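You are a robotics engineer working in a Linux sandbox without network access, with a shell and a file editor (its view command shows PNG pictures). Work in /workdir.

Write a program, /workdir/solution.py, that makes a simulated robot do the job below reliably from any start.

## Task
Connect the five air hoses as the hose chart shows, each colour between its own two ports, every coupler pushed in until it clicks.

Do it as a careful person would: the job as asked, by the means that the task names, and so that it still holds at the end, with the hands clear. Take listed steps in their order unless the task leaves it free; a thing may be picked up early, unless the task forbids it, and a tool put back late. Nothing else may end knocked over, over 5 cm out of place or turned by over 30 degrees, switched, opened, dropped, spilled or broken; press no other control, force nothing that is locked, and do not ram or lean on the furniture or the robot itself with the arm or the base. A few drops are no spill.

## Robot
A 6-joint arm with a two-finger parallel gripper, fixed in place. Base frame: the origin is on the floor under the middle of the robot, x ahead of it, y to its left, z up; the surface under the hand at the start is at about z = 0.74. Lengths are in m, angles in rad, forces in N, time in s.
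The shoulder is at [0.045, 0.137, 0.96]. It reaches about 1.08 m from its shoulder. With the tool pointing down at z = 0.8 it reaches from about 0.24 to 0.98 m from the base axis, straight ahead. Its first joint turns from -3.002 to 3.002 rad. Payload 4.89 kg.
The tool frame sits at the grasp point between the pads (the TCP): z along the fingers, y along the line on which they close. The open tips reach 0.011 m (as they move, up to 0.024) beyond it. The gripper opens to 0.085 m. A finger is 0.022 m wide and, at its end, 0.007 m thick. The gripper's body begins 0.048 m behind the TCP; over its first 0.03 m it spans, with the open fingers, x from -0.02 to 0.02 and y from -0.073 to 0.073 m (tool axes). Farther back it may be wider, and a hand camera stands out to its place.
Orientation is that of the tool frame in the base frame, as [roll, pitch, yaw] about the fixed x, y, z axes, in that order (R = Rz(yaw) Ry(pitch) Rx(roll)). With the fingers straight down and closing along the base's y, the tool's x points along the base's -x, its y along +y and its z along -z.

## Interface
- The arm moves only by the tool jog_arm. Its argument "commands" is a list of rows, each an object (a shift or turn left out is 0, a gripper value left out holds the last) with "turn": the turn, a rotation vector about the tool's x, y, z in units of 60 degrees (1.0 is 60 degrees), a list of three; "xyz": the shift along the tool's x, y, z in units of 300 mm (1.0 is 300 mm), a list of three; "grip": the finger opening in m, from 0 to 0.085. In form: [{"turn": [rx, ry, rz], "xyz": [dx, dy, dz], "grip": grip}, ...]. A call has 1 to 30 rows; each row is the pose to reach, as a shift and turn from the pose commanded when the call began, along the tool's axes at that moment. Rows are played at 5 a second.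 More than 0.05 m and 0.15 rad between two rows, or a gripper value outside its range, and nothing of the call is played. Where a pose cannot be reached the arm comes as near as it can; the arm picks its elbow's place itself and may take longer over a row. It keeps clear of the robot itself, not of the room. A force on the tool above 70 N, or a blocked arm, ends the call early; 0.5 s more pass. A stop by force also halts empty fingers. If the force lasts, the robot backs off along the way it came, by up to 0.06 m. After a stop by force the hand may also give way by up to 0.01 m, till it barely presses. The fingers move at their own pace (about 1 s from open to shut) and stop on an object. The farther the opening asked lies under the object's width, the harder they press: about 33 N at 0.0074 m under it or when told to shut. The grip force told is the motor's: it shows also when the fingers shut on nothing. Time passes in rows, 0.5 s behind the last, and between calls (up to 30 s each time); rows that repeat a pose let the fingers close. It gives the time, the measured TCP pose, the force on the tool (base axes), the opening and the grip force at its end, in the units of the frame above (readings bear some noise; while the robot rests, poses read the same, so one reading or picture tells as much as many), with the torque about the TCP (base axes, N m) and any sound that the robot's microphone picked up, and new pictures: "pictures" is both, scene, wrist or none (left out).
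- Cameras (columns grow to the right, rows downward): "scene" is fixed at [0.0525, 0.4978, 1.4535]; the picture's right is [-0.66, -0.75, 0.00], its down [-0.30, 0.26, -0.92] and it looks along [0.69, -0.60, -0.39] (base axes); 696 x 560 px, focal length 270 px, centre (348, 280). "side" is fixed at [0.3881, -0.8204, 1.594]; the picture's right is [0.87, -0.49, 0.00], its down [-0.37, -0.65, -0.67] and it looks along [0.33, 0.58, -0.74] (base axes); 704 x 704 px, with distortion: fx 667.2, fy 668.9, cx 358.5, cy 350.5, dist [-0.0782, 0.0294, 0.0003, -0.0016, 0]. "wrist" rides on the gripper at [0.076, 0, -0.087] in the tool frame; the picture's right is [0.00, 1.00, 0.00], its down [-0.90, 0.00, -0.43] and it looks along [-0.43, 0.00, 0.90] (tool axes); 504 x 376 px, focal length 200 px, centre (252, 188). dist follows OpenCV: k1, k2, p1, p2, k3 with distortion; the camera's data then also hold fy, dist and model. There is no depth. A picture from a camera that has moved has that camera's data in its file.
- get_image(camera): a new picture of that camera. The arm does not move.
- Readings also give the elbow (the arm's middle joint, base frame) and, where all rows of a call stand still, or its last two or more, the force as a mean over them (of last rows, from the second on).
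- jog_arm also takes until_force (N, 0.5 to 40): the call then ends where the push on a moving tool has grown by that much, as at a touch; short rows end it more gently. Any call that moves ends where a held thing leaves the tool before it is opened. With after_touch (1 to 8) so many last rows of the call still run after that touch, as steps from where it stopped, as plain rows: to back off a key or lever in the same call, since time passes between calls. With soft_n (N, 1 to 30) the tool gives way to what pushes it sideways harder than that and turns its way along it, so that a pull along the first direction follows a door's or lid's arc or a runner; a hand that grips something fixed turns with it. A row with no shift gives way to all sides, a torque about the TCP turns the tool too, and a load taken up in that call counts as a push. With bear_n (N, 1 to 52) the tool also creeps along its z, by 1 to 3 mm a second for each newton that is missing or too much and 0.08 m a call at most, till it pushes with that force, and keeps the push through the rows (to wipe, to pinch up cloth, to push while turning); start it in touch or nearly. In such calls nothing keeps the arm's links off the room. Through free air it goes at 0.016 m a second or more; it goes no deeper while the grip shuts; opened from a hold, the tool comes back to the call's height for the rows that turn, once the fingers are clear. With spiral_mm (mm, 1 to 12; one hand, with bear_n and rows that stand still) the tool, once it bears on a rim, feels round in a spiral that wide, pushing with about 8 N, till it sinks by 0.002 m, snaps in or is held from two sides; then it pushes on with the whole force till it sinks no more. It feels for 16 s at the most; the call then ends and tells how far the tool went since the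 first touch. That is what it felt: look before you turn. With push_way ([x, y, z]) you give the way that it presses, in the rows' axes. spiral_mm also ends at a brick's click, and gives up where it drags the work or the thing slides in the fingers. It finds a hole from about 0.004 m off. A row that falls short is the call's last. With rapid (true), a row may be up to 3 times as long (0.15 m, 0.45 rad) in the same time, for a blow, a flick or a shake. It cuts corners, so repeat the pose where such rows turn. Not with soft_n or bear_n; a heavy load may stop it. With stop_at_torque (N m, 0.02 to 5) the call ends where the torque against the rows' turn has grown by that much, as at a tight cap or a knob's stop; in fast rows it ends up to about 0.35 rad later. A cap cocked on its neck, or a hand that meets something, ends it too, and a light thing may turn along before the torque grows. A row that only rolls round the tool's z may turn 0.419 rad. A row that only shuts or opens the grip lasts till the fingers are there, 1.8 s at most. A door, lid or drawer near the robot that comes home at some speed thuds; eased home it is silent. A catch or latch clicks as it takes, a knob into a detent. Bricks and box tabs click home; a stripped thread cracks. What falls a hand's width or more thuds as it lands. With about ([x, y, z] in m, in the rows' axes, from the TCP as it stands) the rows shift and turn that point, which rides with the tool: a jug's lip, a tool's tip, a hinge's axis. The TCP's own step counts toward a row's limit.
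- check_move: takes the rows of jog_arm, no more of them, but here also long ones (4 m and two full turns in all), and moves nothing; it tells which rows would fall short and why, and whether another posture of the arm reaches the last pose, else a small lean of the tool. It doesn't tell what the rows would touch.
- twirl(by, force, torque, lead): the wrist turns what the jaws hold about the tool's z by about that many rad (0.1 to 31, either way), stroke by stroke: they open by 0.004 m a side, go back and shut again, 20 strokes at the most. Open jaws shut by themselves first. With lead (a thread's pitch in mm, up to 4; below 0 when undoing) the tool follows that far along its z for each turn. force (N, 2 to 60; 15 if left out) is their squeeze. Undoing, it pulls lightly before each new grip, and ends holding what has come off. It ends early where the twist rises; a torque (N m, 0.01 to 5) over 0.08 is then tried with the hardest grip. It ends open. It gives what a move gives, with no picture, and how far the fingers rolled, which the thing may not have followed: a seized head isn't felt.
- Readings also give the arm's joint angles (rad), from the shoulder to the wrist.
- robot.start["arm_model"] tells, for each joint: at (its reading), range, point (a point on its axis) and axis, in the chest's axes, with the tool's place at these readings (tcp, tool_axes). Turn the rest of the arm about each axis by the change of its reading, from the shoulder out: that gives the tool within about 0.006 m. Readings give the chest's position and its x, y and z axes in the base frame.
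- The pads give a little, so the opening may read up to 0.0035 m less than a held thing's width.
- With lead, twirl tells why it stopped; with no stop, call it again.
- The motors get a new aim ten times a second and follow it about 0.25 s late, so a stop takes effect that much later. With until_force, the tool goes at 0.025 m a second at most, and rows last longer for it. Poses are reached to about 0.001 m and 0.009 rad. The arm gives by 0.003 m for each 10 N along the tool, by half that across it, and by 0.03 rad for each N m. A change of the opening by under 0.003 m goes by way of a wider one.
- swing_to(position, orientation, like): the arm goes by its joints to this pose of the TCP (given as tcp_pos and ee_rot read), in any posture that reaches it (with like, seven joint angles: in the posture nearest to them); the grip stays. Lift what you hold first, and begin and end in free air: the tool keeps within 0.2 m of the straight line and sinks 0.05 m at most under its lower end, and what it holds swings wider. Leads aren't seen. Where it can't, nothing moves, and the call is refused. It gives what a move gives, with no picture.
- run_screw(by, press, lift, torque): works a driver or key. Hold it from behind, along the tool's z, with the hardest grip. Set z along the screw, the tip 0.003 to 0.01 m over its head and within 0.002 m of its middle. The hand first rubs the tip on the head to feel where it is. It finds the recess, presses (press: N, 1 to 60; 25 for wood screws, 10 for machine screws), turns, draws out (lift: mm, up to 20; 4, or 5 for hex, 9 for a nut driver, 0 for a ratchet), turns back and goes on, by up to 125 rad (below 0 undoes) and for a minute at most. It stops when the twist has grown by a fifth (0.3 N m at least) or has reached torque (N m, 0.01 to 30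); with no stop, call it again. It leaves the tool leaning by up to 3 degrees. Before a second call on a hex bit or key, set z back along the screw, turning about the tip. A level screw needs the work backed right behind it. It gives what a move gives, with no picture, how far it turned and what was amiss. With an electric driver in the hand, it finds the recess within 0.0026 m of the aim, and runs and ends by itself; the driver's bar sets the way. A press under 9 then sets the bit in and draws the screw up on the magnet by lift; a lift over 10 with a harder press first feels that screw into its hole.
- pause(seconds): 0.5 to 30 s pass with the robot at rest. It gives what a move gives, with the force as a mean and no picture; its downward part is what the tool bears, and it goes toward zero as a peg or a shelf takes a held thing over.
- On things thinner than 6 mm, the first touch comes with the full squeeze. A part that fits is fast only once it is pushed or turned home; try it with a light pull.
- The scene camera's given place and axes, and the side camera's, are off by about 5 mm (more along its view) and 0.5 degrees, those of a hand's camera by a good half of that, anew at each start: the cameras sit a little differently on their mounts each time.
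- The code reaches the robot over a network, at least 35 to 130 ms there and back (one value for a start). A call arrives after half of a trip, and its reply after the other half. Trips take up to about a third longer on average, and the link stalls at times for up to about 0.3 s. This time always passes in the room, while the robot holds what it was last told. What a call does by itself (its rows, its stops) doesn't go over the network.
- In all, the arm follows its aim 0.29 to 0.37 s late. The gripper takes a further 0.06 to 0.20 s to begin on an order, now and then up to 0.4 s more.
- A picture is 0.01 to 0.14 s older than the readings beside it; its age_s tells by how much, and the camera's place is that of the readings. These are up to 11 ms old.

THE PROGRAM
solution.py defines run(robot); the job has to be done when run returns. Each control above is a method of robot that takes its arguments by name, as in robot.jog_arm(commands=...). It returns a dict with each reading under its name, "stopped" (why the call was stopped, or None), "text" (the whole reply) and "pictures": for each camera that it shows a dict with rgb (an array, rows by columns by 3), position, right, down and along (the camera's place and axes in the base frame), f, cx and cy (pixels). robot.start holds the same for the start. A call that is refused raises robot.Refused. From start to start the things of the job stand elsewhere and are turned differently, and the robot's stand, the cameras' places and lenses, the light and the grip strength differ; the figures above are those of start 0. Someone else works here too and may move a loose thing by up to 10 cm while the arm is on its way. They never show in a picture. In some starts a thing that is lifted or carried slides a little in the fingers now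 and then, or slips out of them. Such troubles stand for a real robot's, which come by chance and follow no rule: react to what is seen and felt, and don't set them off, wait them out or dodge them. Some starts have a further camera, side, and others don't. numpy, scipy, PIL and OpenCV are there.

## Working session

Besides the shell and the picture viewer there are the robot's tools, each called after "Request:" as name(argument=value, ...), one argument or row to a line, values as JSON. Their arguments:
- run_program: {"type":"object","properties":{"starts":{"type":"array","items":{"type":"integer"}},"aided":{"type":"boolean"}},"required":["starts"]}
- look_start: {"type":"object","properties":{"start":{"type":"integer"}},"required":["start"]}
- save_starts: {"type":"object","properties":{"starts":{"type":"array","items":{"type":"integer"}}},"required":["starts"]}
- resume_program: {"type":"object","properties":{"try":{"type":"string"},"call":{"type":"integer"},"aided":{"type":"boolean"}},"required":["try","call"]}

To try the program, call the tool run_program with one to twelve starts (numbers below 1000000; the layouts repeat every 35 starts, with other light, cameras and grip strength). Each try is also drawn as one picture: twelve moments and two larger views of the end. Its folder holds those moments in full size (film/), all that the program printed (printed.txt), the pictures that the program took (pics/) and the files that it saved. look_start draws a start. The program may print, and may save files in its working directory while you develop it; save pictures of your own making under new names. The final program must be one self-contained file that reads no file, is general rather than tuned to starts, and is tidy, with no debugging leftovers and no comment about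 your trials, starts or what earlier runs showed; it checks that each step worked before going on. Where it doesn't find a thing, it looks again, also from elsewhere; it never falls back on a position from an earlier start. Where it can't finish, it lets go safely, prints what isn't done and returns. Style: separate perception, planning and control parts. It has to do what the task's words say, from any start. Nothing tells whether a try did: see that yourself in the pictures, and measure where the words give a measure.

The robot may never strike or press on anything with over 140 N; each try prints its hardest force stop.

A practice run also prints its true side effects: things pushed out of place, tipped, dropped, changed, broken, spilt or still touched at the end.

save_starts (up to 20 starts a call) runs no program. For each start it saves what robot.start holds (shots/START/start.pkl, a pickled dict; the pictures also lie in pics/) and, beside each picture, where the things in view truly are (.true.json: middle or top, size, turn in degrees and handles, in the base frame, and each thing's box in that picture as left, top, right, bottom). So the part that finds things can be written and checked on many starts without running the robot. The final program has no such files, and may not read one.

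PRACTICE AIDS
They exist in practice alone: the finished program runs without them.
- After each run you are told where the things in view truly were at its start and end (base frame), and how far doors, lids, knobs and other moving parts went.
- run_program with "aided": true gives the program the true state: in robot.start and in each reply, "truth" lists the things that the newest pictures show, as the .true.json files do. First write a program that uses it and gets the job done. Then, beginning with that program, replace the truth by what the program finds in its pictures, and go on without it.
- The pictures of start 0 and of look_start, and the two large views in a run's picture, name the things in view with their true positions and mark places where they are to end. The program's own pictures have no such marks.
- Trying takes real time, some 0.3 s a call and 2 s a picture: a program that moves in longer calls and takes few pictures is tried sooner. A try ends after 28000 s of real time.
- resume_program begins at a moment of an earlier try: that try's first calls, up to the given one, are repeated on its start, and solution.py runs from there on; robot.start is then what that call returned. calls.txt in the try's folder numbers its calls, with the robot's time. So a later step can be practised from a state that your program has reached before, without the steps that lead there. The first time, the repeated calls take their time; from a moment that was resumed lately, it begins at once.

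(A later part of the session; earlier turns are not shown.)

```bash
cd /workdir && cat src/53_scene.py src/55_plan.py
```

```text
class Scene:
    """What is known of the table: the solid things, the hoses and which ports are taken."""

    def __init__(self, rig, chart, wiring):
        self.rig, self.chart, self.chart_at_first, self.wiring = rig, chart, chart, wiring
        self.seated, self.clouds = set(), {colour: np.zeros((0, 3)) for colour in COLOURS}
        self.tried, self.caught = {colour: [] for colour in COLOURS}, {}
        self.chart_handled = 0

    def times_tried(self, colour, place):
        """How often the hose has been gripped or laid down at that place before."""
        return sum(np.linalg.norm(place - other) < 0.02 for other in self.tried[colour])

    def ends_in(self, colour):
        return [port for port in self.wiring[colour] if port in self.seated]

    def ends_out(self, colour):
        return [port for port in self.wiring[colour] if port not in self.seated]

    def seated_coupler(self, colour, port, lift=0.0):
        return Coupler(colour, self.rig.ports[port] + (lift - SEATED_DEPTH) * UP, -UP, 1.0)

    def nut(self, port):
        return self.rig.ports[port] + (NUT_END - SEATED_DEPTH) * UP

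    def is_behind_row(self, points):
        return np.median(self.rig.to_rig(points)[..., 1]) > -0.02

    def is_far_in(self, points):
        """Whether the points lie behind the row, with none out past its end."""
        return self.is_behind_row(points) and self.rig.to_rig(points)[..., 0].min() > -0.12

    def note_line(self, colour, line, points):
        """A hose that runs in under a corner of the chart counts as caught on that side until it is seen clear."""
        self.clouds[colour] = np.r_[points, line]
        gaps, offsets = self.chart.distance(line), line - self.chart.foot
        if gaps.min() > 0.008:
            self.caught.pop(colour, None)
        elif (offsets @ self.chart.back).max() > 0.012 and not self.chart_handled:
            self.caught[colour] = np.sign(offsets[gaps.argmin()] @ self.chart.right)

    def distance(self, points):
        """The distance to the nearest solid thing."""
        posts = [PORTS[port][:, None] + [[-0.008, 0.008], [-0.008, 0.008], [0, 0.033]] for port in self.seated]
        return np.min([self.rig.distance(points), self.chart.distance(points),
                       box_distance(self.rig.to_rig(points), posts)], axis=0)

    def wall_distance(self, points):
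        """The distance to the room that hoses rising from their ports may take up."""
        walls = [PORTS[port][:, None] + [[-0.015, 0.015], [-0.015, 0.015], [0, 0.08]] for port in self.seated]
        for colour in COLOURS:
            if not self.ends_out(colour):
                (first, last), length = PORTS[list(self.wiring[colour]), 0], HOSE_LENGTH[colour]
                rise = np.sqrt(max(2 * (length / np.pi) ** 2 - (last - first) ** 2 / 4, 0))
                sway = 0.015 + 0.7 * max(length - 0.4, 0)
                walls.append(np.array([(first - 0.025, last + 0.025), (-sway, sway + 0.06), (0.06, 0.115 + rise)]))
        return np.minimum(box_distance(self.rig.to_rig(points), walls), 1.0)

    def half_arch(self, port, spot):
        """About where a hose runs from its seated end down to a spot on the table."""
        share = np.linspace(0, 1, 80)[:, None]
        rise = 0.07 * np.sin(np.pi * share) * (1 - share / 2)
        return self.nut(port) + (spot - self.nut(port)) * share ** 1.5 + rise * UP

    def hoses(self, without=None):
        """A search tree of the points of all unfinished hoses but one."""
        parts = [self.clouds[colour] for colour in COLOURS if colour != without and self.ends_out(colour)]
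        points = np.concatenate([np.full((1, 3), 9.0)] + parts)
        return cKDTree(points[self.rig.distance(points) > 0.008])


Grasp = namedtuple("Grasp", "cost coupler pose opening way_in")
Lay = namedtuple("Lay", "cost port out spot")
Tow = namedtuple("Tow", "cost colour point radius pose path")
Gaps = namedtuple("Gaps", "solid wall hose")

TRAVEL_OPENING, HOLD_OPENING, RELEASE_OPENING, PUSH_OPENING = 0.028, 0.015, 0.024, 0.002
SLANTS = np.radians([50, 60, 40, 32])
ROLL_COSTS = {HOSE_RADIUS: ((0, 0), (0.08, 0.32), (0.12, 2.0)), BODY_RADIUS: ((0, 0), (0.08, 0.32), (0.16, 0.64), (0.28, 1.12))}

# In the rig's frame: the line in front of the row from which ports are approached, the lane behind
# the row, and for hoses fetched from there, where the leading end is put and which way it points.
FRONT, LANE, ROW_END = 0.105, 0.11, -0.17
LAY_LINES = (FRONT, 0.135, 0.165)
PARKING = {"yellow": ((-0.175, -0.085), (0, -1)), "red": ((-0.165, 0.11), (-1, 0)), "black": ((-0.17, 0.16), (-1, 0))}

# Eye and target in the rig's frame, and the hand's heading.
CALIBRATION_VIEWS = (((0.11, -0.04, 0.22), (0.11, 0, 0.056), 0.0), ((0.25, 0, 0.22), (0.33, 0, 0.056), -1.5),
                     ((0.36, -0.13, 0.16), (0.36, 0, 0.056), 0.0), ((0.53, -0.03, 0.22), (0.53, 0, 0.056), 0.0),
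                     ((0.44, 0, 0.22), (0.36, 0, 0.056), 1.3))
CHART_VIEWS = [((u, v, w), (0.125 + u / 2, 0.32, 0.13))
               for u, v, w in ((0.25, -0.1, 0.4), (0.1, -0.02, 0.36), (0.42, -0.02, 0.36), (0.25, 0.03, 0.33))]

by_cost = attrgetter("cost")


def grip_pose(coupler, side, slant, depth):
    """The tool pose that comes at the coupler from the side, at a slant, and leaves its nipple free.

    The pads' deepest corner passes the coupler's axis by depth. At a steep slant their
    other corner lies beside the nipple, and has to stay above the port's ring.
    """
    axis = coupler.axis
    z, x = np.cos(slant) * axis - np.sin(slant) * side, np.sin(slant) * axis + np.cos(slant) * side
    corner = behind_tip(coupler, (0.0125 if slant > 1 else 0.0095) + 0.022 * np.sin(slant)) - depth * side
    return Pose(corner - finger_reach(HOLD_OPENING) * z + 0.011 * x, np.array([x, np.cross(z, x), z]).T)


def usual_hold(colour, slant=SLANTS[0]):
    """A coupler's pose in the tool frame under a full grip."""
    coupler = Coupler(colour, np.zeros(3), -UP, 1.0)
    return in_tool(grip_pose(coupler, across(UP), slant, 0.009), coupler)


def upright_pose(held, tip, side, tilt=np.zeros(3)):
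    """The tool pose that stands the held coupler at tip, with the hand to that side."""
    hand_side = across(held.axis, np.array([0.0, 0.0, -1.0]))
    frame = np.array([held.axis, hand_side, np.cross(held.axis, hand_side)])
    R = turn(tilt) @ np.array([-UP, side, np.cross(-UP, side)]).T @ frame
    return Pose(tip - R @ held.tip, R)


def pinch_opening(radius):
    return round(2 * radius + 0.013, 3)


def pinch_pose(point, way, radius, pitch=0.0, roll=0.0):
    """The tool pose with the finger tips either side of a lying hose or coupler that runs that way."""
    R = np.array([way, np.cross(-UP, way), -UP]).T @ turn([0, pitch, 0]) @ turn([roll, 0, 0])
    opening = pinch_opening(radius)
    corner = np.array([-0.011 * np.sign(pitch), 0, finger_reach(opening)])
    sink = radius if radius == HOSE_RADIUS else 0.0005 + 0.008 * abs(pitch)
    return Pose(point - R @ corner + (abs(roll) * (opening / 2 + 0.0077) - sink) * UP, R)


def finger_tips(pose, opening):
    balls = hand_balls(opening)
    return pose.p + balls[balls[:, 3] == 0, :3] @ pose.R.T


class Planner:
    """Finds poses and ways for the hand that keep clear of the scene."""

    def __init__(self, kinematics, camera_in_tool, scene):
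        self.kinematics, self.camera_in_tool, self.scene = kinematics, camera_in_tool, scene

    # ---- Free ways -------------------------------------------------------------------

    def room(self, poses, opening, hoses, held=None):
        """For each pose, the gaps to anything solid (-1 out of reach), to standing and to lying hoses."""
        balls = hand_balls(opening)
        if held is not None:
            balls = np.r_[balls, np.c_[behind_tip(held, [0.003, 0.008, 0.018, 0.03]), [0.003, 0.003, 0.008, 0.008]]]
        postures = [self.kinematics.posture(pose) for pose in poses]
        gaps = np.full((3, len(poses)), -1.0)
        able = [i for i, (_, slack) in enumerate(postures) if slack > 0]
        if able:
            elbow, end, bend, centre = np.array([postures[i][0] for i in able]).transpose(1, 0, 2)
            links = np.stack([centre, bend, (bend + end) / 2, end, 0.75 * end + 0.25 * elbow], axis=1)
            points = np.concatenate([[poses[i].p + balls[:, :3] @ poses[i].R.T for i in able], links], axis=1)
            distances = np.array([np.minimum(self.scene.distance(points), points[..., 2] - self.scene.rig.table + 0.002),
                                  self.scene.wall_distance(points), hoses.query(points, distance_upper_bound=0.08)[0]])
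            gaps[:, able] = (distances - np.r_[balls[:, 3], [0.055] * links.shape[1]]).min(axis=2)
        return Gaps(*gaps)

    def back_in_reach(self, pose, opening, hoses, held):
        """For a pose at a limit of the arm: a pose near it that is free and in reach, or None."""
        ways = unit(np.array([way for way in product((0, 1, -1), (0, 1, -1), (1, 0)) if any(way)]))
        poses = list(filter(self.kinematics.reaches, [moved(pose, far * way) for far in (0.015, 0.03, 0.06) for way in ways]))
        return poses[np.minimum(self.room(poses, opening, hoses, held).solid, 0.003).argmax()] if poses else None

    def route(self, start, goal, opening, held=None, allowed=None):
        """The waypoints of the best way from start to goal, or None."""
        (along, back, _), hoses = self.scene.rig.axes.T, self.scene.hoses(held and held.colour)
        if not self.kinematics.reaches(start):
            inside = self.back_in_reach(start, opening, hoses, held)
            rest = inside and self.route(inside, goal, opening, held, allowed)
            return rest and [inside] + rest
        end_gaps = np.clip(self.room([start, goal], opening, hoses, held)[:2], [[-0.003], [-0.2]], 0.02)

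        def exits(pose):
            steps = [0.05 * UP, 0.12 * UP, 0.2 * UP, 0.3 * UP, -0.08 * pose.R[:, 2], -0.16 * pose.R[:, 2],
                     0.04 * UP - 0.06 * back, 0.12 * UP - 0.12 * back, 0.28 * UP - 0.12 * back,
                     0.06 * UP - 0.1 * along, 0.06 * UP + 0.1 * along, 0.25 * UP - 0.12 * along]
            return [pose] + [moved(pose, step) for step in steps]

        @lru_cache(None)
        def leg(i, j):
            if i == j:
                return 0.0
            poses = self.kinematics.between(stops[i], stops[j], 0.012)
            gaps = self.room(poses, opening, hoses, held)
            away = np.linalg.norm([pose.p for pose in poses] - np.array([start.p, goal.p])[:, None], axis=2)
            margins = np.minimum(0.02, (end_gaps[..., None] - 0.002 + [[[0.12]], [[0.3]]] * away).min(axis=1))
            if np.any(gaps[:2] < margins) or (allowed and not all(map(allowed, poses))):
                return np.inf
            return length(i, j) + 3 * np.clip(0.015 - gaps.hose, 0, 0.04).sum()

        def length(i, j):
            return np.linalg.norm(stops[i].p - stops[j].p)

        stops = exits(start) + exits(goal)
        last = len(stops) // 2
        best_cost, best = np.inf, None
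        for least, i, j in sorted((length(0, i) + length(i, j) + length(j, last), i, j)
                                  for i in range(last) for j in range(last, len(stops))):
            if least > best_cost - 0.02:
                break
            cost = leg(0, i) + leg(j, last)
            if cost + length(i, j) < best_cost and cost + leg(i, j) < best_cost:
                best_cost, best = cost + leg(i, j), [stops[k] for k in (i, j) if k not in (0, last)] + [goal]
        return best

    # ---- Places to look from ---------------------------------------------------------

    def first_clear(self, poses):
        gaps = np.min(self.room(poses, TRAVEL_OPENING, self.scene.hoses()), axis=0)
        return next((pose for pose, gap in zip(poses, gaps) if gap > 0.02), None)

    def view_pose(self, eye, target):
        """A clear pose that looks at the target from eye, or from as near to it as it can; or None."""
        inward = unit((self.kinematics.shoulder - eye) * [1, 1, 0])
        return self.first_clear([aim_camera(self.camera_in_tool, eye + pull * inward, target)
                                 for pull in sorted(np.arange(-0.2, 0.4, 0.02), key=abs)])

    def survey_views(self, shift):
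        """Poses high over the table that between them show all of it."""
        rig, columns = self.scene.rig, shift + np.array([-0.06, 0.28, 0.62])
        return [self.view_pose(rig.to_base((u, v, 0.43)), rig.to_base((u, aim, 0)))
                for v, aim, order in ((-0.2, -0.06, -1), (0.14, 0.04, 1)) for u in columns[::order]]

    def views_round(self, target, distance, count, twist):
        """Clear poses that see the target from well-spread sides."""
        ways = [UP] + [turn(UP * (around + twist)) @ [np.sin(lean), 0, np.cos(lean)]
                       for lean in (0.35, 0.62) for around in np.arange(12) * np.pi / 6]
        options = [(way, reach, heading) for way in ways for reach in (distance, distance + 0.08, distance + 0.16)
                   if self.scene.rig.first_hit(target + reach * way, -way[None])[0] > reach - 0.012
                   for heading in (0.0, -1.2, 1.2)]
        poses = [aim_camera(self.camera_in_tool, target + reach * way, target, heading)
                 for way, reach, heading in options]
        gaps = np.min(self.room(poses, TRAVEL_OPENING, self.scene.hoses()), axis=0)
        options = [(way, 2.5 * reach + 0.1 * abs(heading), pose)
                   for (way, reach, heading), pose, gap in zip(options, poses, gaps) if gap > 0.02]
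        chosen = []
        while options and len(chosen) < count:
            others = np.array([way for way, _, _ in chosen] or [UP])
            chosen.append(max(options, key=lambda e: np.linalg.norm(others - e[0], axis=1).min() - e[1]))
        chosen.sort(key=lambda e: np.arctan2(e[0][1], -e[0][0]))
        return [pose for _, _, pose in chosen]

    def port_views(self):
        """Low poses in front of the row that show the couplers in the ports from the side."""
        rig = self.scene.rig
        offsets = [turn(UP * around) @ [0, -np.cos(rise), np.sin(rise)] * reach for rise, reach, around
                   in product((0.35, 0.55, 0.75, 1.0), (0.22, 0.28, 0.35), (0, 0.45, -0.45, 0.8, -0.8))]
        return [self.first_clear([aim_camera(self.camera_in_tool, rig.to_base(target + offset), rig.to_base(target))
                                  for offset in offsets])
                for target in np.array([(u, 0, 0.075) for u in (0.04, 0.22, 0.39, 0.57)])]

    # ---- Gripping a coupler ----------------------------------------------------------

    def grasps(self, coupler):
        """The ways to grip a coupler so that it can be plugged, the best first."""
        hoses, rated = self.scene.hoses(coupler.colour), []
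        for grasp in sorted(self._grips_over_table(coupler), key=by_cost):
            if rated and grasp.cost > min(other.cost for other in rated) + 0.15:
                break
            way_in = [moved(grasp.pose, step * grasp.way_in) for step in (0, 0.006, 0.015, 0.028, 0.045)]
< truncated lines 269-316 >
... min(hoses.query(tips)[0].min(), hoses.query(line[index - 2:index + 3])[0].min() - 0.002)
            if crowding < 0.005 and costs[index] < np.inf:
                cost = (costs[index] + 120 * max(crowding, 0) + 50 * max(0.012 - scene.distance(tips).min(), 0)
                        + scene.times_tried(colour, point))
                rolls = [(side * roll, risk) for roll, risk in ROLL_COSTS[radius] for side in (1, -1)[:1 + (roll > 0)]]
                options += [(cost + 0.5 * abs(pitch) + risk + 0.02 * (sign < 0), index, point, sign * way, radius, pitch, roll)
                            for sign, pitch, (roll, risk) in product((1, -1), (0, 0.25, -0.25, 0.5, -0.5), rolls)]
        for cost, index, point, way, radius, pitch, roll in sorted(options, key=lambda option: option[0]):
            yield index, Tow(cost, colour, point, radius, pinch_pose(point, way, radius, pitch, roll), None)

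    def tow(self, colour, line, costs, path_of, least_gap=0.002):
        """The best pinch on the line whose path (by index and pose) keeps the gap, or None."""
        hoses = self.scene.hoses(colour)
        for index, tow in self.pinches(colour, line, costs):
            pose = tow.pose
            if np.min(self.room([pose, moved(pose, 0.05 * UP)], pinch_opening(tow.radius), hoses)[:2]) > 0.0015:
                path = path_of(index, pose)
                if path and np.min(self.room(self.kinematics.along([pose] + path), HOLD_OPENING, hoses)[:2]) > least_gap:
                    return tow._replace(path=path)
        return None

    def lead(self, colour, line, stops):
        """A tow that leads the end at which the line begins through stops: places and ways in the rig's frame."""
        rig, stubs, unseen = self.scene.rig, LINE_STEP * np.arange(len(line)), max(shortfall(colour, line) - 0.02, 0)

        def path_of(index, pose):
            lift, heading = (0.025 + 0.75 * stubs[index]) * UP, unit(line[0] - line[max(index, 7)])
            path = [moved(pose, lift)]
            for place, way in stops:
                way = rig.axes[:, :2] @ way
                swing = turn(UP * np.arctan2(np.cross(heading, way)[2], heading @ way))
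                end = rig.to_base((*place, HOSE_RADIUS)) - unseen * way
                path.append(Pose(end + swing @ (pose.p - line[0]) + lift, swing @ pose.R))
            return path + [moved(path[-1], 0.005 * UP - lift)]

        return self.tow(colour, line, np.where(stubs < 0.6 * stubs[-1], 8 * stubs, np.inf), path_of)

    def fetch(self, colour, line):
        """A tow along the lane behind the row and out past its end."""
        line = min(line, line[::-1], key=lambda way: self.scene.rig.to_rig(way[0])[0])
        u = self.scene.rig.to_rig(line[0])[0]
        lane = [((place, LANE), (-1, 0)) for place in (u - 0.06, ROW_END + 0.02) if ROW_END < place < u]
        return self.lead(colour, line, lane + [PARKING.get(colour, PARKING["black"])])

    def loosen(self, colour, line):
        """A short tow, by whatever part can be pinched, to the side that has more room."""
        hoses, back = self.scene.hoses(colour), self.scene.rig.back

        def room_at(way, point):
            return min(hoses.query(point + way)[0], self.scene.distance((point + way)[None])[0] - 0.02)

        def path_of(index, pose):
            way = max((step * back for step in (0.04, -0.04, 0.07)), key=lambda way: room_at(way, line[index]))
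            return [moved(pose, step) for step in (0.03 * UP, 0.03 * UP + way, 0.005 * UP + way)]

        along = self.scene.rig.to_rig(line)[:, 0]
        return self.tow(colour, line, 3 * (along - along.min()), path_of)

    def spread(self, colour, line):
        """A tow that brings one end to open table in front of the row."""
        rig, hoses, tows = self.scene.rig, self.scene.hoses(colour), []
        for way in (line, line[::-1]):
            if self.scene.is_far_in(way[0]):
                continue
            u, sign = rig.to_rig(way[0])[0], np.sign((way[0] - way[-1]) @ rig.along)
            places = [(np.clip(u + sign * on, -0.25, 0.8), v) for on in (0.04, 0.1) for v in (-0.14, -0.1, -0.18)]
            place = max(places, key=lambda place: min(hoses.query(rig.to_base((*place, 0)))[0], 0.05))
            tows.append(self.lead(colour, way, [(place, (sign, 0))]))
        return min(filter(None, tows), key=by_cost, default=None)

    # ---- Pushing with the finger tips ------------------------------------------------

    def push(self, start, end):
        """The poses that take the lowest edge of the fingers down to start and on to end, or None."""
        pivot, hoses = unit(np.cross(start - self.kinematics.shoulder, UP)), self.scene.hoses()
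        for lean, aside, spin in product((0.5, 0.7, 0.9), (0, 0.3, -0.3), (0, 1.4, -1.4, 2.4, -2.4)):
            R = turn(aside * UP) @ turn(lean * pivot) @ turn(spin * UP) @ FINGERS_DOWN
            tips = finger_tips(Pose(np.zeros(3), R), PUSH_OPENING)
            edge = np.r_[finger_reach(PUSH_OPENING) * R[:2, 2], tips[:, 2].min()]
            poses = [Pose(place - edge, R) for place in (start + 0.03 * UP, start, end)]
            if self.kinematics.reaches(poses[-1]) and np.min(self.room(poses[:2], PUSH_OPENING, hoses)) > 0.003:
                return poses
        return None

    def chart_push(self, caught_sides):
        """The longest push that sets the chart back toward its place, or None.

        While a hose is still caught in it, it is only kept from swinging up to the row.
        """
        chart, home, ways = self.scene.chart, self.scene.chart_at_first, []
        shares, least = ((0.4,), 0.065) if caught_sides else ((1, 0.8, 0.6), 0.015)
        for side, place, share in product({-1, 1} - caught_sides, (0.85, 0.6, 0.35), shares):
            drift = (chart.corner(-side) - home.corner(-side)) @ home.right * home.right
            start = chart.corner(side * place)
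            ways.append((start + 0.022 * UP, share * (home.corner(side * place) + drift - start)))
        pushes = (self.push(start - 0.02 * chart.back, start + way + 0.007 * chart.back)
                  for start, way in sorted(ways, key=lambda option: -option[1] @ chart.back) if way @ chart.back > least)
        return next((push + push[:1] for push in pushes if push), None)

    # ---- Bringing a coupler to its port ----------------------------------------------

    def lay_at(self, colour, port, out):
        """The cost and place of laying a hose from a port along the front of the row, so far out."""
        rig, other = self.scene.rig, sum(self.scene.wiring[colour]) - port
        onward = rig.along * np.sign(other - port)
        spot = rig.to_base((PORTS[port, 0], -out, 0.003)) + 0.85 * HOSE_LENGTH[colour] * onward
        near = self.scene.hoses(colour).query([spot, spot - 0.025 * onward])[0].min()
        hemmed = self.scene.wall_distance(spot - 0.08 * onward + 0.15 * UP)
        under_arch = self.scene.wall_distance(self.scene.nut(other) + 0.1 * UP) < 0
        cost = (15 * max(0.035 - near, 0) + 3 * abs(out - LAY_LINES[int(other < port)]) + 6 * max(0.12 - hemmed, 0)
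                + 0.3 * under_arch + 0.25 * self.scene.times_tried(colour, spot))
        return Lay(cost, port, out, spot)

    def lay(self, coupler):
        """For a hose's first coupler: its port, chosen so that the hose trails toward the other."""
        first, last = self.scene.wiring[coupler.colour]
        heading = coupler.axis @ self.scene.rig.along
        ports = [port for port, sign in ((last, -1), (first, 1)) if sign * heading < 0.75]
        return min((self.lay_at(coupler.colour, port, out) for port in ports for out in LAY_LINES), key=by_cost)

    def above_port(self, held, port, height):
        """The pose with the held coupler upright so high over the port, the hand where it has most room."""
        rig, hoses = self.scene.rig, self.scene.hoses(held.colour)
        headings = np.radians([0, -10, 10, -20, 20])
        seats = [upright_pose(held, rig.ports[port] - SEATED_DEPTH * UP, turn(UP * heading) @ -rig.back)
                 for heading in headings]
        gaps = self.room(seats, RELEASE_OPENING, hoses).solid
        seat = seats[np.argmax(np.minimum(gaps, 0.003) - 0.004 * np.abs(headings))]
        return moved(seat, (SEATED_DEPTH + height) * UP)

    def off_port(self, held, port):
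        """The pose with the open fingers just drawn off a coupler in its port."""
        seat = self.above_port(held, port, -SEATED_DEPTH)
        poses = [moved(seat, lift * UP - 0.035 * across(UP, seat.R[:, 2])) for lift in (0.008, 0.02, 0.032)]
        return next(filter(self.kinematics.reaches, poses), poses[-1])

    def from_best_side(self, held, port, path_of):
        """The path (by the side the hand is on) that leads on to the port with the least out of reach."""
        scene, above, best = self.scene, self.above_port(held, port, 0.014), (np.inf, None)
        away = UP * np.sign(2 * port - sum(scene.wiring[held.colour]))
        for heading in (0, 0.3, 0.6, -0.3, 0.9, -0.6, 1.2, -0.9):
            path = path_of(turn(away * heading) @ -scene.rig.back)
            misses = sum(not self.kinematics.reaches(pose) for pose in path[:1] + self.kinematics.along(path + [above]))
            best = min(best, (misses, path), key=lambda option: option[0])
            if misses == 0:
                break
        return best[1]

    def before_port(self, held, port):
        """The pose from which the held coupler is brought in under the standing hoses."""
        tip = self.scene.rig.ports[port] + 0.025 * UP - FRONT * self.scene.rig.back
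        return self.from_best_side(held, port, lambda side: [upright_pose(held, tip, side)])[0]

    def laying(self, held, lay, start):
        """Waypoints up from start till the hose hangs over its spot, and from there down to before the port."""
        rig, length = self.scene.rig, HOSE_LENGTH[held.colour]
        last = rig.ports[lay.port] + 0.025 * UP - lay.out * rig.back
        onward = rig.along * np.sign((lay.spot - last) @ rig.along)
        first = lay.spot - 0.115 * onward + (length - 0.055) * UP
        u, v, _ = rig.to_rig(in_base(start, held).tip)
        places = [(u, v)]
        if self.scene.is_behind_row(start.p) and not self.scene.seated:
            places = [(u - 0.1 * in_base(start, held).axis @ rig.along, min(v, LANE))]
        elif self.scene.is_behind_row(start.p) or u < 0:
            places += [(min(u, ROW_END), v), (min(u, ROW_END), -lay.out)]
        tips = [rig.to_base((*place, length + 0.04)) for place in places] + [first + 0.09 * UP]
        tips += [last + (first - last) * [1 - np.sin(angle), 1 - np.sin(angle), np.cos(angle)]
                 for angle in np.linspace(0, np.pi / 2, 7)]
        leans = 0.7 * np.r_[np.ones(len(places) + 3), 0.9, 0.7, 0.4, 0.15, 0]
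        path = self.from_best_side(held, lay.port, lambda side: [
            upright_pose(held, tip, side, lean * np.cross(UP, onward)) for tip, lean in zip(tips, leans)])
        return [list(filter(self.kinematics.reaches, part)) for part in (path[:-7], path[-7:])]

    def on_leash(self, held, start):
        """A test of poses: the held end stays near its hose's seated end, and in front of the row."""
        scene = self.scene
        anchor = scene.nut(scene.ends_in(held.colour)[0])

        def stretch(pose):
            return np.linalg.norm(behind_tip(in_base(pose, held), NUT_END) - anchor)

        longest = max(0.88 * HOSE_LENGTH[held.colour], stretch(start) + 0.012)
        return lambda pose: stretch(pose) < longest and not scene.is_behind_row(in_base(pose, held).tip)


class Jam:
    """Plans for a hose that is jammed in the fold between the chart's board and its base.

    The chart is so light that it follows any pull. So the end that comes out at its side is brought
    forward and then levered out: the hand tilts, and holds the board's edge back with its body.
    Places are x out from the corner and y back from the fold.
    """

    def __init__(self, planner, colour, line):
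        scene, side = planner.scene, planner.scene.caught[colour]
        self.planner, self.colour, self.table = planner, colour, scene.rig.table
        self.out, self.back, self.corner = side * scene.chart.right, scene.chart.back, scene.chart.corner(side)
        self.astray = self.corner - scene.chart_at_first.corner(side)
        self.line = max(line, line[::-1], key=lambda way: way[0] @ self.out)
        self.x, self.y = np.array([self.out, self.back]) @ (self.line - self.corner).T
        self.fold = self.line[np.argmax((self.x < 0) & (self.y < 0))]

    def place(self, x, y, height):
        return np.r_[(self.corner + x * self.out + y * self.back)[:2], self.table + height]

    def tow(self):
        """The swing or the lever stroke that comes next, or None."""
        x, y = self.x, self.y
        if y[np.argmax(x < 0.025)] > 0.028:
            costs = np.where((x > 0.015) & (self.astray @ self.out < 0.03), -5 * x, np.inf)
            return self.planner.tow(self.colour, self.line, costs, self.swing)
        if y[np.argmax(x < 0.002)] > -0.003:
            costs = np.where((x > 0.016) & (x < 0.045), 40 * x, np.inf)
            return self.planner.tow(self.colour, self.line, costs, self.stroke, -np.inf)
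        return None

    def swing(self, index, pose):
        spoke = self.line[index] - self.fold
        beyond = 0.5 if self.planner.scene.tried[self.colour] else 0.1
        angle = (np.arctan2(spoke @ self.back, spoke @ self.out) + beyond) * np.cross(self.back, self.out)
        return [Pose(self.fold + R @ (pose.p - self.fold) + 0.005 * UP, R @ pose.R)
                for R in turn(np.outer([0, 0.5, 1], angle))]

    def stroke(self, index, pose):
        upright, stub = np.array([self.out, np.cross(self.out, UP), -UP]).T, self.x[index]
        tilts = np.array([0.15, 0.3, 0.45, 0.6, 0.35])
        pulls = np.maximum.accumulate(np.maximum(stub, 0.01 + 0.095 * np.sin(tilts)))
        for roll in (0.05, 0.1, 0.15, 0.2) if pose.R[:, 0] @ self.out > 0 else ():
            turns = turn(np.outer(tilts, np.cross(self.out, UP))) @ turn(roll * np.cross(self.back, UP)) @ upright
            path = [Pose(self.place(pull, 0.015 + 0.03 * roll, 0.004 + 0.012 * tilt) - finger_reach(0.005) * R[:, 2], R)
                    for tilt, pull, R in zip(tilts, pulls, turns)]
            if min(map(self.planner.kinematics.slack, path)) > -0.005:
                return path
        return None

    def rake(self):
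        """A push that sweeps the end forward: clear of the chart if it is free, else nearer with it. Or None."""
        starts = [(x, y + gap) for x, y in zip(self.x[::-1], self.y[::-1]) if 0.025 < x < 0.06 for gap in (0.025, 0.035)]
        pushes = (self.planner.push(self.place(x, y, 0.0015), self.place(x + 0.01, -0.035, 0.0015)) for x, y in starts)
        return next(filter(None, pushes), None) if self.astray @ self.back > -0.055 else None
```

```bash
cd /workdir && cat src/70_arm.py src/80_job.py
```

```text
# ======================================================================================
# Control
# ======================================================================================

COMPLIANCE = 0.00042


class Arm:
    """Moves the tool along lists of poses and keeps the newest readings."""

    def __init__(self, robot):
        self.robot, self.kinematics, self.mount = robot, Kinematics(robot.start), Mount()
        self.clicks = 0
        self._note(robot.start)
        given = View(robot.start["pictures"]["wrist"], self.pose, self.opening, self.mount).given
        self.camera_in_tool = Pose(self.pose.R.T @ (given.p - self.pose.p), self.pose.R.T @ given.R)

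    def _note(self, reply):
        self.pose = Pose(np.array(reply["tcp_pos"]), Rotation.from_euler("xyz", reply["ee_rot"]).as_matrix())
        self.opening = reply["opening"]
        self.force = np.array(reply.get("mean force", reply["wrist_force"]))
        self.stopped = reply["stopped"] or "out of reach" in reply["text"]
        self.clicks += any(word in str(reply.get("heard", "")) for word in ("snap", "click"))

    def follow(self, poses, grip=None, **options):
        """Plays the poses; False if the arm was stopped on the way or fell short."""
        for first in range(0, len(poses), 30):
            p, R = self.pose
            rows = [{"xyz": (R.T @ (pose.p - p) / 0.3).tolist(),
                     "turn": (turn_vector(R.T @ pose.R) / (np.pi / 3)).tolist()}
                    for pose in poses[first:first + 30]]
            if grip is not None:
                rows = [dict(row, grip=float(grip)) for row in rows]
            self._note(self.robot.jog_arm(commands=rows, **options))
            if self.stopped:
                return False
        return True

    def move(self, *goals, step=0.04, grip=None, **options):
        poses = [self.pose]
        for goal in goals:
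            poses += self.kinematics.between(poses[-1], goal, step)
        return self.follow(poses[1:], grip, **options)

    def shift(self, way, **options):
        return self.move(moved(self.pose, way), **options)

    def reach(self, goal):
        """Moves to a pose near by and corrects what is left."""
        for _ in range(3):
            self.move(goal, step=0.012)
            if np.linalg.norm(self.pose.p - goal.p) < 0.0004:
                break

    def ease(self):
        """Gives way to the force on the tool until it hardly presses."""
        for _ in range(3):
            self.rest(0.5)
            if np.linalg.norm(self.force) < 2.0:
                break
            self.shift(self.force * COMPLIANCE)

    def feel_in(self):
        """Bears down and feels round for a hole, then pushes on."""
        self.follow([self.pose] * 3, bear_n=25, spiral_mm=5, push_way=(self.pose.R.T @ -UP).tolist())

    def is_held_down(self):
        """Whether a light pull meets resistance at once; afterwards it pushes home again."""
        self.ease()
        low = self.pose.p[2]
        for _ in range(4):
            self.shift(0.001 * UP)
            self.rest(0.5)
            if self.force[2] < -2.5:
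                break
        holds = self.force[2] < -2.5 and self.pose.p[2] - low < 0.003
        self.shift(-0.008 * UP, step=0.002, until_force=10)
        self.ease()
        return holds

    def rest(self, seconds):
        self._note(self.robot.pause(seconds=seconds))

    def set_grip(self, width):
        self.follow([self.pose] * 4, width)

    def look(self):
        self.rest(0.5)
        picture = self.robot.get_image(camera="wrist")["pictures"]["wrist"]
        return View(picture, self.pose, self.opening, self.mount)


class Setback(Exception):
    """A step did not work; the job goes on from a new look."""


class Job:
    TRIES, TOWS = 12, 6

    def __init__(self, robot):
        self.arm, self.refused = Arm(robot), robot.Refused
        self.scene = self.planner = self.held = None
        self.hints, self.surveys = {}, 0
        self.tries, self.tows, self.misses = Counter(), Counter(), Counter()

    # ---- Looking ---------------------------------------------------------------------

    def look_from(self, eye, target, heading=0.0):
        """A view from high up, taken before the scene is known."""
        arm = self.arm
        inward = unit((arm.kinematics.shoulder - eye) * [1, 1, 0])
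        for pull in sorted(np.arange(-0.2, 0.5, 0.01), key=abs):
            pose = aim_camera(arm.camera_in_tool, eye + pull * inward, target, heading)
            if arm.kinematics.reaches(pose):
                arm.move(pose)
                break
        return arm.look()

    def set_up(self):
        """Finds the rig, calibrates the camera on its ports and reads the chart."""
        for x, y in ((0.6, -0.2), (0.55, 0.0), (0.5, -0.35), (0.7, -0.1), (0.4, -0.1), (0.6, 0.25)):
            view = self.look_from(np.array([x, y, 1.22]), np.array([x + 0.06, y, NOMINAL_TABLE]))
            self.arm.mount.white = table_colour(view)
            rough = find_rig(view)
            rig = rough and calibrate([self.look_from(rough.to_base(eye), rough.to_base(target), heading)
                                       for eye, target, heading in CALIBRATION_VIEWS], rough, self.arm.mount)
            if rig:
                break
        else:
            raise Setback("the row of valves and cylinders was not found")
        for eye, target in CHART_VIEWS:
            view = self.look_from(rig.to_base(eye), rig.to_base(target))
            chart = find_chart(view, rig.table)
            wiring = chart and read_chart(view, chart)
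            if wiring:
                self.scene = Scene(rig, chart, wiring)
                self.planner = Planner(self.arm.kinematics, self.arm.camera_in_tool, self.scene)
                return
        raise Setback("the hose chart could not be read")

    def look(self):
        view = self.arm.look()
        view.mask(self.scene.rig, self.scene.chart)
        return view

    def look_round(self, poses):
        return [self.look() for pose in poses if self.go(pose)]

    def survey(self):
        """Looks over the whole table; gives the views and the centre lines of the loose hoses."""
        scene, lines = self.scene, {}
        self.surveys += 1
        views = self.look_round(self.planner.survey_views(0.03 * (self.surveys % 3 - 1)))
        for colour, points in lying_hoses(views, scene.rig).items() if len(views) > 1 else ():
            line = None if scene.ends_in(colour) else centre_line(points)
            if line is not None:
                lines[colour] = line
                scene.note_line(colour, line, points)
        return views, lines

    def check_chart(self):
        """Makes sure where the chart stands before the hand works near it."""
        scene = self.scene
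        for eye, target in CHART_VIEWS:
            if self.go(self.planner.view_pose(scene.rig.to_base(eye), scene.rig.to_base(target))):
                chart = find_chart(self.arm.look(), scene.rig.table)
                if chart:
                    scene.chart = chart
                    return

    def note_cloud(self, views, colour, middle, reach):
        """Renews that part of a hose's cloud which lies within reach of the middle."""
        scene = self.scene
        old, new = scene.clouds[colour], hose_cloud(views, colour, scene.rig, scene.chart, middle, reach)
        scene.clouds[colour] = np.r_[new, old[np.linalg.norm(old - middle, axis=1) >= reach]]
        return new

    def free_couplers(self, views, colour, cloud, allowance=0.0):
        seated = [self.scene.seated_coupler(colour, port) for port in self.scene.ends_in(colour)]
        return [coupler for coupler in find_couplers(views, colour, cloud, allowance)
                if all(apart(coupler, other) > 0.012 for other in seated)]

    def inspect(self, expected):
        """Looks closely at where a coupler is expected; gives the views and the coupler."""
        colour, place = expected.colour, behind_tip(expected, GRIP_AT)
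        views = self.look_round(self.planner.views_round(place, 0.2, 4, 0.2 * self.tries[colour]))
        clouds = {other: self.note_cloud(views, other, place, 0.12) for other in filter(self.scene.ends_out, COLOURS)}
        found = self.free_couplers(views, colour, clouds[colour]) + [fit_coupler(views, expected)]
        found = list(filter(is_sure, found + [fit_coupler(views, flipped(coupler)) for coupler in found]))
        if not found:
            raise Setback("the coupler is not where it was expected")
        best = max(found, key=lambda one: one.score - 2 * apart(one, expected) + 0.008 * one.axis @ expected.axis)
        return views, settle(best, self.scene.rig.table)

    # ---- Moving ----------------------------------------------------------------------

    def go(self, goal, opening=TRAVEL_OPENING):
        """Takes the empty hand to a pose; False if there is none, no way, or the arm was stopped."""
        route = goal and self.planner.route(self.arm.pose, goal, opening)
        return bool(route) and self.arm.move(*route, grip=opening)

    def carry(self, *goals, step=0.022):
        done = self.arm.move(*goals, step=step)
        if self.arm.opening < 0.009:
            self.held = None
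            raise Setback("the coupler slipped out of the fingers")
        if not done:
            raise Setback("the arm was stopped while it carried a coupler")

    def carry_round(self, goal, allowed=None):
        route = self.planner.route(self.arm.pose, goal, HOLD_OPENING, self.held, allowed)
        if route is None:
            raise Setback("there is no way on with the coupler")
        self.carry(*route)

    def leave_port(self, held, port):
        """Opens the fingers a little and draws them out to the front of the row."""
        arm, self.held = self.arm, None
        arm.set_grip(RELEASE_OPENING)
        arm.move(self.planner.off_port(held, port), self.planner.before_port(held, port), step=0.015)

    def recover(self):
        """Sets down what the hand holds and frees the fingers."""
        arm, rig = self.arm, self.scene.rig
        if self.held and in_base(arm.pose, self.held).tip[2] > rig.table + 0.05:
            u, v, _ = rig.to_rig(in_base(arm.pose, self.held).tip)
            low = upright_pose(self.held, rig.to_base((u, min(v, -FRONT), 0.015)), -across(UP, arm.pose.R[:, 2]))
            arm.move(*self.planner.route(arm.pose, low, HOLD_OPENING, self.held) or [], step=0.022)
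        self.held = None
        if arm.opening < 0.02 or arm.pose.p[2] < rig.table + 0.06:
            arm.set_grip(max(arm.opening, RELEASE_OPENING))
            ways = [moved(arm.pose, 0.045 * way) for way in (-arm.pose.R[:, 2], across(arm.pose.R[:, 1]))]
            gaps = self.planner.room(ways, RELEASE_OPENING, self.scene.hoses()).solid
            arm.move(ways[np.minimum(gaps, 0.004).argmax()], step=0.015)

    # ---- Towing ----------------------------------------------------------------------

    def pinch(self, tow):
        """Shuts the fingers on a lying hose or its coupler, from above."""
        arm, colour = self.arm, tow.colour
        self.tows[colour] += colour not in self.scene.caught
        self.scene.tried[colour].append(tow.point)
        if not self.go(moved(tow.pose, 0.05 * UP), pinch_opening(tow.radius)):
            raise Setback("the hose cannot be pinched")
        offset = hose_offset(self.look(), colour, tow.point, unit(np.cross(UP, tow.pose.R[:, 1])), tow.radius)
        if offset is None:
            raise Setback("the hose is not where it was")
        arm.reach(moved(tow.pose, offset + 0.016 * UP))
        arm.shift(-0.0162 * UP, step=0.002, until_force=5)
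        if arm.pose.p[2] > tow.pose.p[2] + 0.0065:
            raise Setback("a finger came down on something")
        arm.set_grip(0.0)
        if not -0.004 < arm.opening - 2 * tow.radius < 0.0028:
            raise Setback("the fingers did not shut on the hose alone")

    def tow(self, tow):
        """Draws a lying hose along the planned path; if it catches on something, it is set down there."""
        arm = self.arm
        self.pinch(tow)
        if not arm.move(*tow.path, step=0.02, until_force=12):
            arm.shift(min(tow.path[-1].p[2] - arm.pose.p[2], 0) * UP, step=0.01, until_force=5)
        arm.set_grip(TRAVEL_OPENING)
        arm.shift(0.05 * UP, step=0.02)

    def push(self, poses):
        """Pushes something along the table with the shut fingers, and draws them back."""
        if not self.go(poses[0], PUSH_OPENING):
            raise Setback("there is no way to begin the push")
        self.arm.move(*poses[1:3], step=0.02, until_force=8)
        self.arm.move(*poses[3:] or [moved(self.arm.pose, -0.05 * self.arm.pose.R[:, 2])], step=0.02)

    def free_hose(self, colour, line):
        """Takes the next step to get a hose out from under the chart."""
        self.scene.chart_handled += 1
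        jam, hopeful = Jam(self.planner, colour, line), self.scene.chart_handled <= self.TRIES
        if tow := hopeful and jam.tow():
            self.tow(tow)
        elif rake := hopeful and jam.rake():
            self.push(rake)
        else:
            self.tries[colour] += 4
            raise Setback("a hose is caught under the chart")

    # ---- One end of a hose -----------------------------------------------------------

    def pick(self, views, coupler):
        """Grips the coupler and lifts it a little."""
        arm = self.arm
        grasp = next((grasp for grasp in self.planner.grasps(coupler)[:4]
                      if self.go(moved(grasp.pose, 0.04 * grasp.way_in), grasp.opening)), None)
        if grasp is None:
            raise Setback("there is no way to the coupler")
        view = self.look()
        seen = settle(fit_coupler(views + [view], coupler), self.scene.rig.table)
        if not is_sure(seen._replace(score=match(view, seen)), 0.05) or apart(seen, coupler) > 0.004:
            raise Setback("the coupler is not where it was")
        pose = moved(grasp.pose, behind_tip(seen, GRIP_AT) - behind_tip(coupler, GRIP_AT))
        arm.reach(moved(pose, 0.016 * grasp.way_in))
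        arm.shift(-0.016 * grasp.way_in, step=0.004, until_force=6)
        if (arm.pose.p - pose.p) @ grasp.way_in > 0.003:
            raise Setback("a finger came down on something")
        if not self.shut_on_coupler():
            raise Setback("the fingers did not shut on the coupler")
        held = in_tool(arm.pose, seen)
        self.held = held._replace(tip=held.tip * [1, 0, 1], axis=unit(held.axis * [1, 0, 1]))
        self.carry(moved(arm.pose, 0.03 * grasp.way_in))

    def shut_on_coupler(self):
        self.arm.set_grip(0.0)
        return 0.012 < self.arm.opening < 0.0178

    def lay_down(self, lay):
        """Lifts the hose till it hangs, and lets its other end down on the spot."""
        rising, falling = self.planner.laying(self.held, lay, self.arm.pose)
        if not rising:
            raise Setback("the hose cannot be lifted clear")
        self.carry_round(rising[0])
        self.carry(*rising[1:])
        self.arm.rest(1.0)
        self.carry(*falling)

    def check_hold(self, limit):
        """Notes if the camera shows that the coupler has slid in the fingers by more than the limit."""
        seen = fit_held(self.look(), self.held)
        slid = np.linalg.norm(seen.tip - self.held.tip) > limit or seen.axis @ self.held.axis < np.cos(40 * limit)
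        if slid and is_sure(seen):
            self.held = seen._replace(tip=seen.tip * [1, 0, 1], axis=unit(seen.axis * [1, 0, 1]))

    def plug(self, port):
        """Brings the coupler in from the front, pushes it in till it clicks and tries it with a light pull."""
        arm, above = self.arm, self.planner.above_port
        for limit in (0.005, 0.005, 0.001, 0.001):
            self.carry(above(self.held, port, 0.014), step=0.012)
            self.check_hold(limit)
            arm.reach(above(self.held, port, 0.0015))
            clicks = arm.clicks
            arm.feel_in()
            if arm.clicks == clicks and in_base(arm.pose, self.held).tip[2] < self.scene.rig.ports[port, 2] - 0.004:
                self.push_from_higher_up()
            if arm.clicks > clicks and arm.is_held_down():
                self.scene.seated.add(port)
                return self.leave_port(self.held, port)
            arm.ease()
            arm.shift(0.014 * UP, step=0.003)
        self.carry(above(self.held, port, 0.025), self.planner.before_port(self.held, port))
        raise Setback("the coupler did not click in")

    def push_from_higher_up(self):
        """For a coupler that is stuck in its port: lets it right itself, takes a higher grip and pushes."""
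        arm = self.arm
        arm.ease()
        arm.set_grip(0.017)
        if self.held.tip @ self.held.axis < 0.036:
            arm.shift(0.002 * UP)
            self.held = self.held._replace(tip=self.held.tip + 0.002 * self.held.axis)
        arm.set_grip(0.0)
        arm.shift(-0.015 * UP, step=0.003, until_force=22)

    def plug_first_end(self, lay):
        colour, scene = self.held.colour, self.scene
        scene.tried[colour].append(lay.spot)
        self.lay_down(lay)
        scene.clouds[colour] = scene.half_arch(lay.port, lay.spot)
        self.plug(lay.port)
        onward = across(UP, lay.spot - scene.nut(lay.port))
        drawn_in = 0.7 * (lay.out - 0.08) * scene.rig.back
        self.hints[colour], self.misses[colour] = Coupler(colour, lay.spot + drawn_in, unit(onward - 0.5 * UP), 1.0), 0

    def grip_in_port(self, colour, port, lift):
        """Grips a coupler that stands in its port; False if there is none."""
        held = usual_hold(colour)
        if not self.go(self.planner.before_port(held, port), RELEASE_OPENING):
            raise Setback("there is no way to the port")
        pose = self.planner.above_port(held, port, lift - SEATED_DEPTH)
        self.arm.move(self.planner.off_port(held, port), pose, step=0.006, until_force=6)
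        self.held = held if self.shut_on_coupler() else None
        if self.arm.opening < 0.009:
            self.scene.seated.discard(port)
        if self.held is None:
            self.leave_port(held, port)
        return self.held is not None

    # ---- The hoses -------------------------------------------------------------------

    def begin_hose(self, colour, views, line):
        """Plugs in the handier end of a loose hose, or first draws an end out into the open."""
        scene, options = self.scene, []
        for way in (line, line[::-1]):
            guess = end_coupler(colour, way, scene.rig.table)
            fit = fit_coupler(views, guess)
            coupler = settle(fit, scene.rig.table) if is_sure(fit) and apart(fit, guess) < 0.01 else guess
            doubt = (5 * (bool(scene.seated) and scene.is_far_in(coupler.tip)) + 0.7 * (not begins_with_coupler(way, scene.clouds[colour]))
                     + 0.45 * scene.times_tried(colour, coupler.tip))
            options += [(grasp.cost + doubt, self.planner.lay(coupler).cost, coupler)
                        for grasp in self.planner.grasps(coupler)[:1]]
        grasp_cost, _, coupler = min(options, key=lambda option: option[0] + option[1], default=(np.inf, 0, None))
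        plan = self.planner.loosen if scene.is_far_in(line) else self.planner.spread
        tow = grasp_cost > 1.0 and self.tows[colour] < self.TOWS and plan(colour, line)
        if tow:
            return self.tow(tow)
        self.tries[colour] += 1
        if coupler is None:
            raise Setback("no coupler can be gripped")
        scene.tried[colour].append(coupler.tip)
        views, coupler = self.inspect(coupler)
        lay = self.planner.lay(coupler)
        self.pick(views, coupler)
        return self.plug_first_end(lay)

    def finish_hose(self, colour):
        """Plugs in the second end; if that lies out of reach, the hose is laid anew."""
        scene = self.scene
        self.tries[colour] += 1
        (first,), (second,) = scene.ends_in(colour), scene.ends_out(colour)
        expected = self.misses[colour] < 3 and (self.hints.pop(colour, None) or self.find_second_end(colour))
        self.misses[colour] = (self.misses[colour] + 1) % 4
        if expected:
            self.pick(*self.inspect(expected))
            self.carry_round(self.planner.before_port(self.held, second), self.planner.on_leash(self.held, self.arm.pose))
            self.plug(second)
        elif self.grip_in_port(colour, first, 0.0):
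            scene.seated.discard(first)
            self.carry(moved(self.arm.pose, 0.03 * UP), step=0.003)
            self.carry(self.planner.before_port(self.held, first))
            self.plug_first_end(min((self.planner.lay_at(colour, first, out) for out in LAY_LINES), key=by_cost))

    def find_second_end(self, colour):
        """The free coupler of a begun hose, if it can be gripped in front of the row."""
        (views, _), anchor = self.survey(), self.scene.nut(self.scene.ends_in(colour)[0])
        cloud = self.note_cloud(views, colour, anchor, HOSE_LENGTH[colour] + 0.08)
        for coupler in self.free_couplers(views, colour, cloud, 0.25):
            coupler = coupler if coupler.axis @ (coupler.tip - anchor) > 0 else flipped(coupler)
            if not self.scene.is_behind_row(coupler.tip) and self.planner.grasps(settle(coupler, self.scene.rig.table)):
                return coupler
        return None

    def step(self, colours):
        """Does the next thing for the unfinished hoses.

        Standing hoses bar the way to the back of the row. So of those that lie there, the one for the
        row's far end is connected first of all, after the others have been fetched.
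        """
        scene, planner = self.scene, self.planner
        for colour in filter(scene.ends_in, colours):
            return self.finish_hose(colour)
        if self.surveys and not scene.seated:
            self.check_chart()
        views, lines = self.survey()
        for colour in colours:
            if colour not in lines:
                self.tries[colour] += 4
                raise Setback("a hose is not to be seen")
        caught = {colour: scene.caught[colour] for colour in colours if colour in scene.caught}
        if push := scene.chart_handled and self.tows["chart"] < self.TRIES and planner.chart_push(set(caught.values())):
            self.tows["chart"] += 1
            return self.push(push)
        for colour in caught:
            return self.free_hose(colour, lines[colour])
        far_in = [colour for colour in colours if scene.is_far_in(lines[colour]) and self.tows[colour] < self.TOWS]
        first = max(colours, key=scene.wiring.get)
        if first in far_in and not scene.seated and self.tries[first] + self.tows[first] < 5:
            far_in.remove(first)
            colours = [first]
        for plan, colour in product((planner.fetch, planner.loosen), far_in[::-1]):
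            tow = plan(colour, lines[colour])
            if tow:
                return self.tow(tow)
        return self.begin_hose(colours[0], views, lines[colours[0]])

    def check_seats(self):
        """Looks at every plugged coupler; notes those that are gone and presses home those that stand high."""
        scene, views = self.scene, self.look_round(self.planner.port_views())
        for colour in COLOURS:
            for port in scene.ends_in(colour):
                lift = seat_lift(views, scene.seated_coupler(colour, port))
                if lift == np.inf:
                    scene.seated.discard(port)
                elif lift > 0.0035:
                    self.attempt(self.press_home, colour, port, lift)

    def press_home(self, colour, port, lift):
        if self.grip_in_port(colour, port, lift):
            self.arm.shift(-0.015 * UP, step=0.003, until_force=22)
            if self.arm.is_held_down():
                self.leave_port(self.held, port)
            else:
                self.scene.seated.discard(port)
                self.plug(port)

    def attempt(self, action, *arguments):
        try:
            action(*arguments)
        except (Setback, self.refused):
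            self.recover()

    def unfinished(self):
        """The hoses still to be done; short ones first, as the longer ones arch over them."""
        return [colour for colour in sorted(COLOURS, key=HOSE_LENGTH.get)
                if self.scene.ends_out(colour) and self.tries[colour] < self.TRIES]

    def run(self):
        self.set_up()
        scene = self.scene
        for _ in range(3):
            while self.unfinished():
                self.attempt(self.step, self.unfinished())
            self.attempt(self.check_seats)
            if not self.unfinished():
                break
        self.go(self.planner.view_pose(scene.rig.to_base((0.3, -0.3, 0.45)), scene.rig.to_base((0.3, 0, 0.05))))
        for colour in COLOURS:
            for port in scene.ends_out(colour):
                print(f"Not done: the {colour} hose is not connected to {PORT_NAMES[port]}.")


def run(robot):
    try:
        Job(robot).run()
    except Setback as setback:
        print(f"Not done: no hose is connected, as {setback}.")
```

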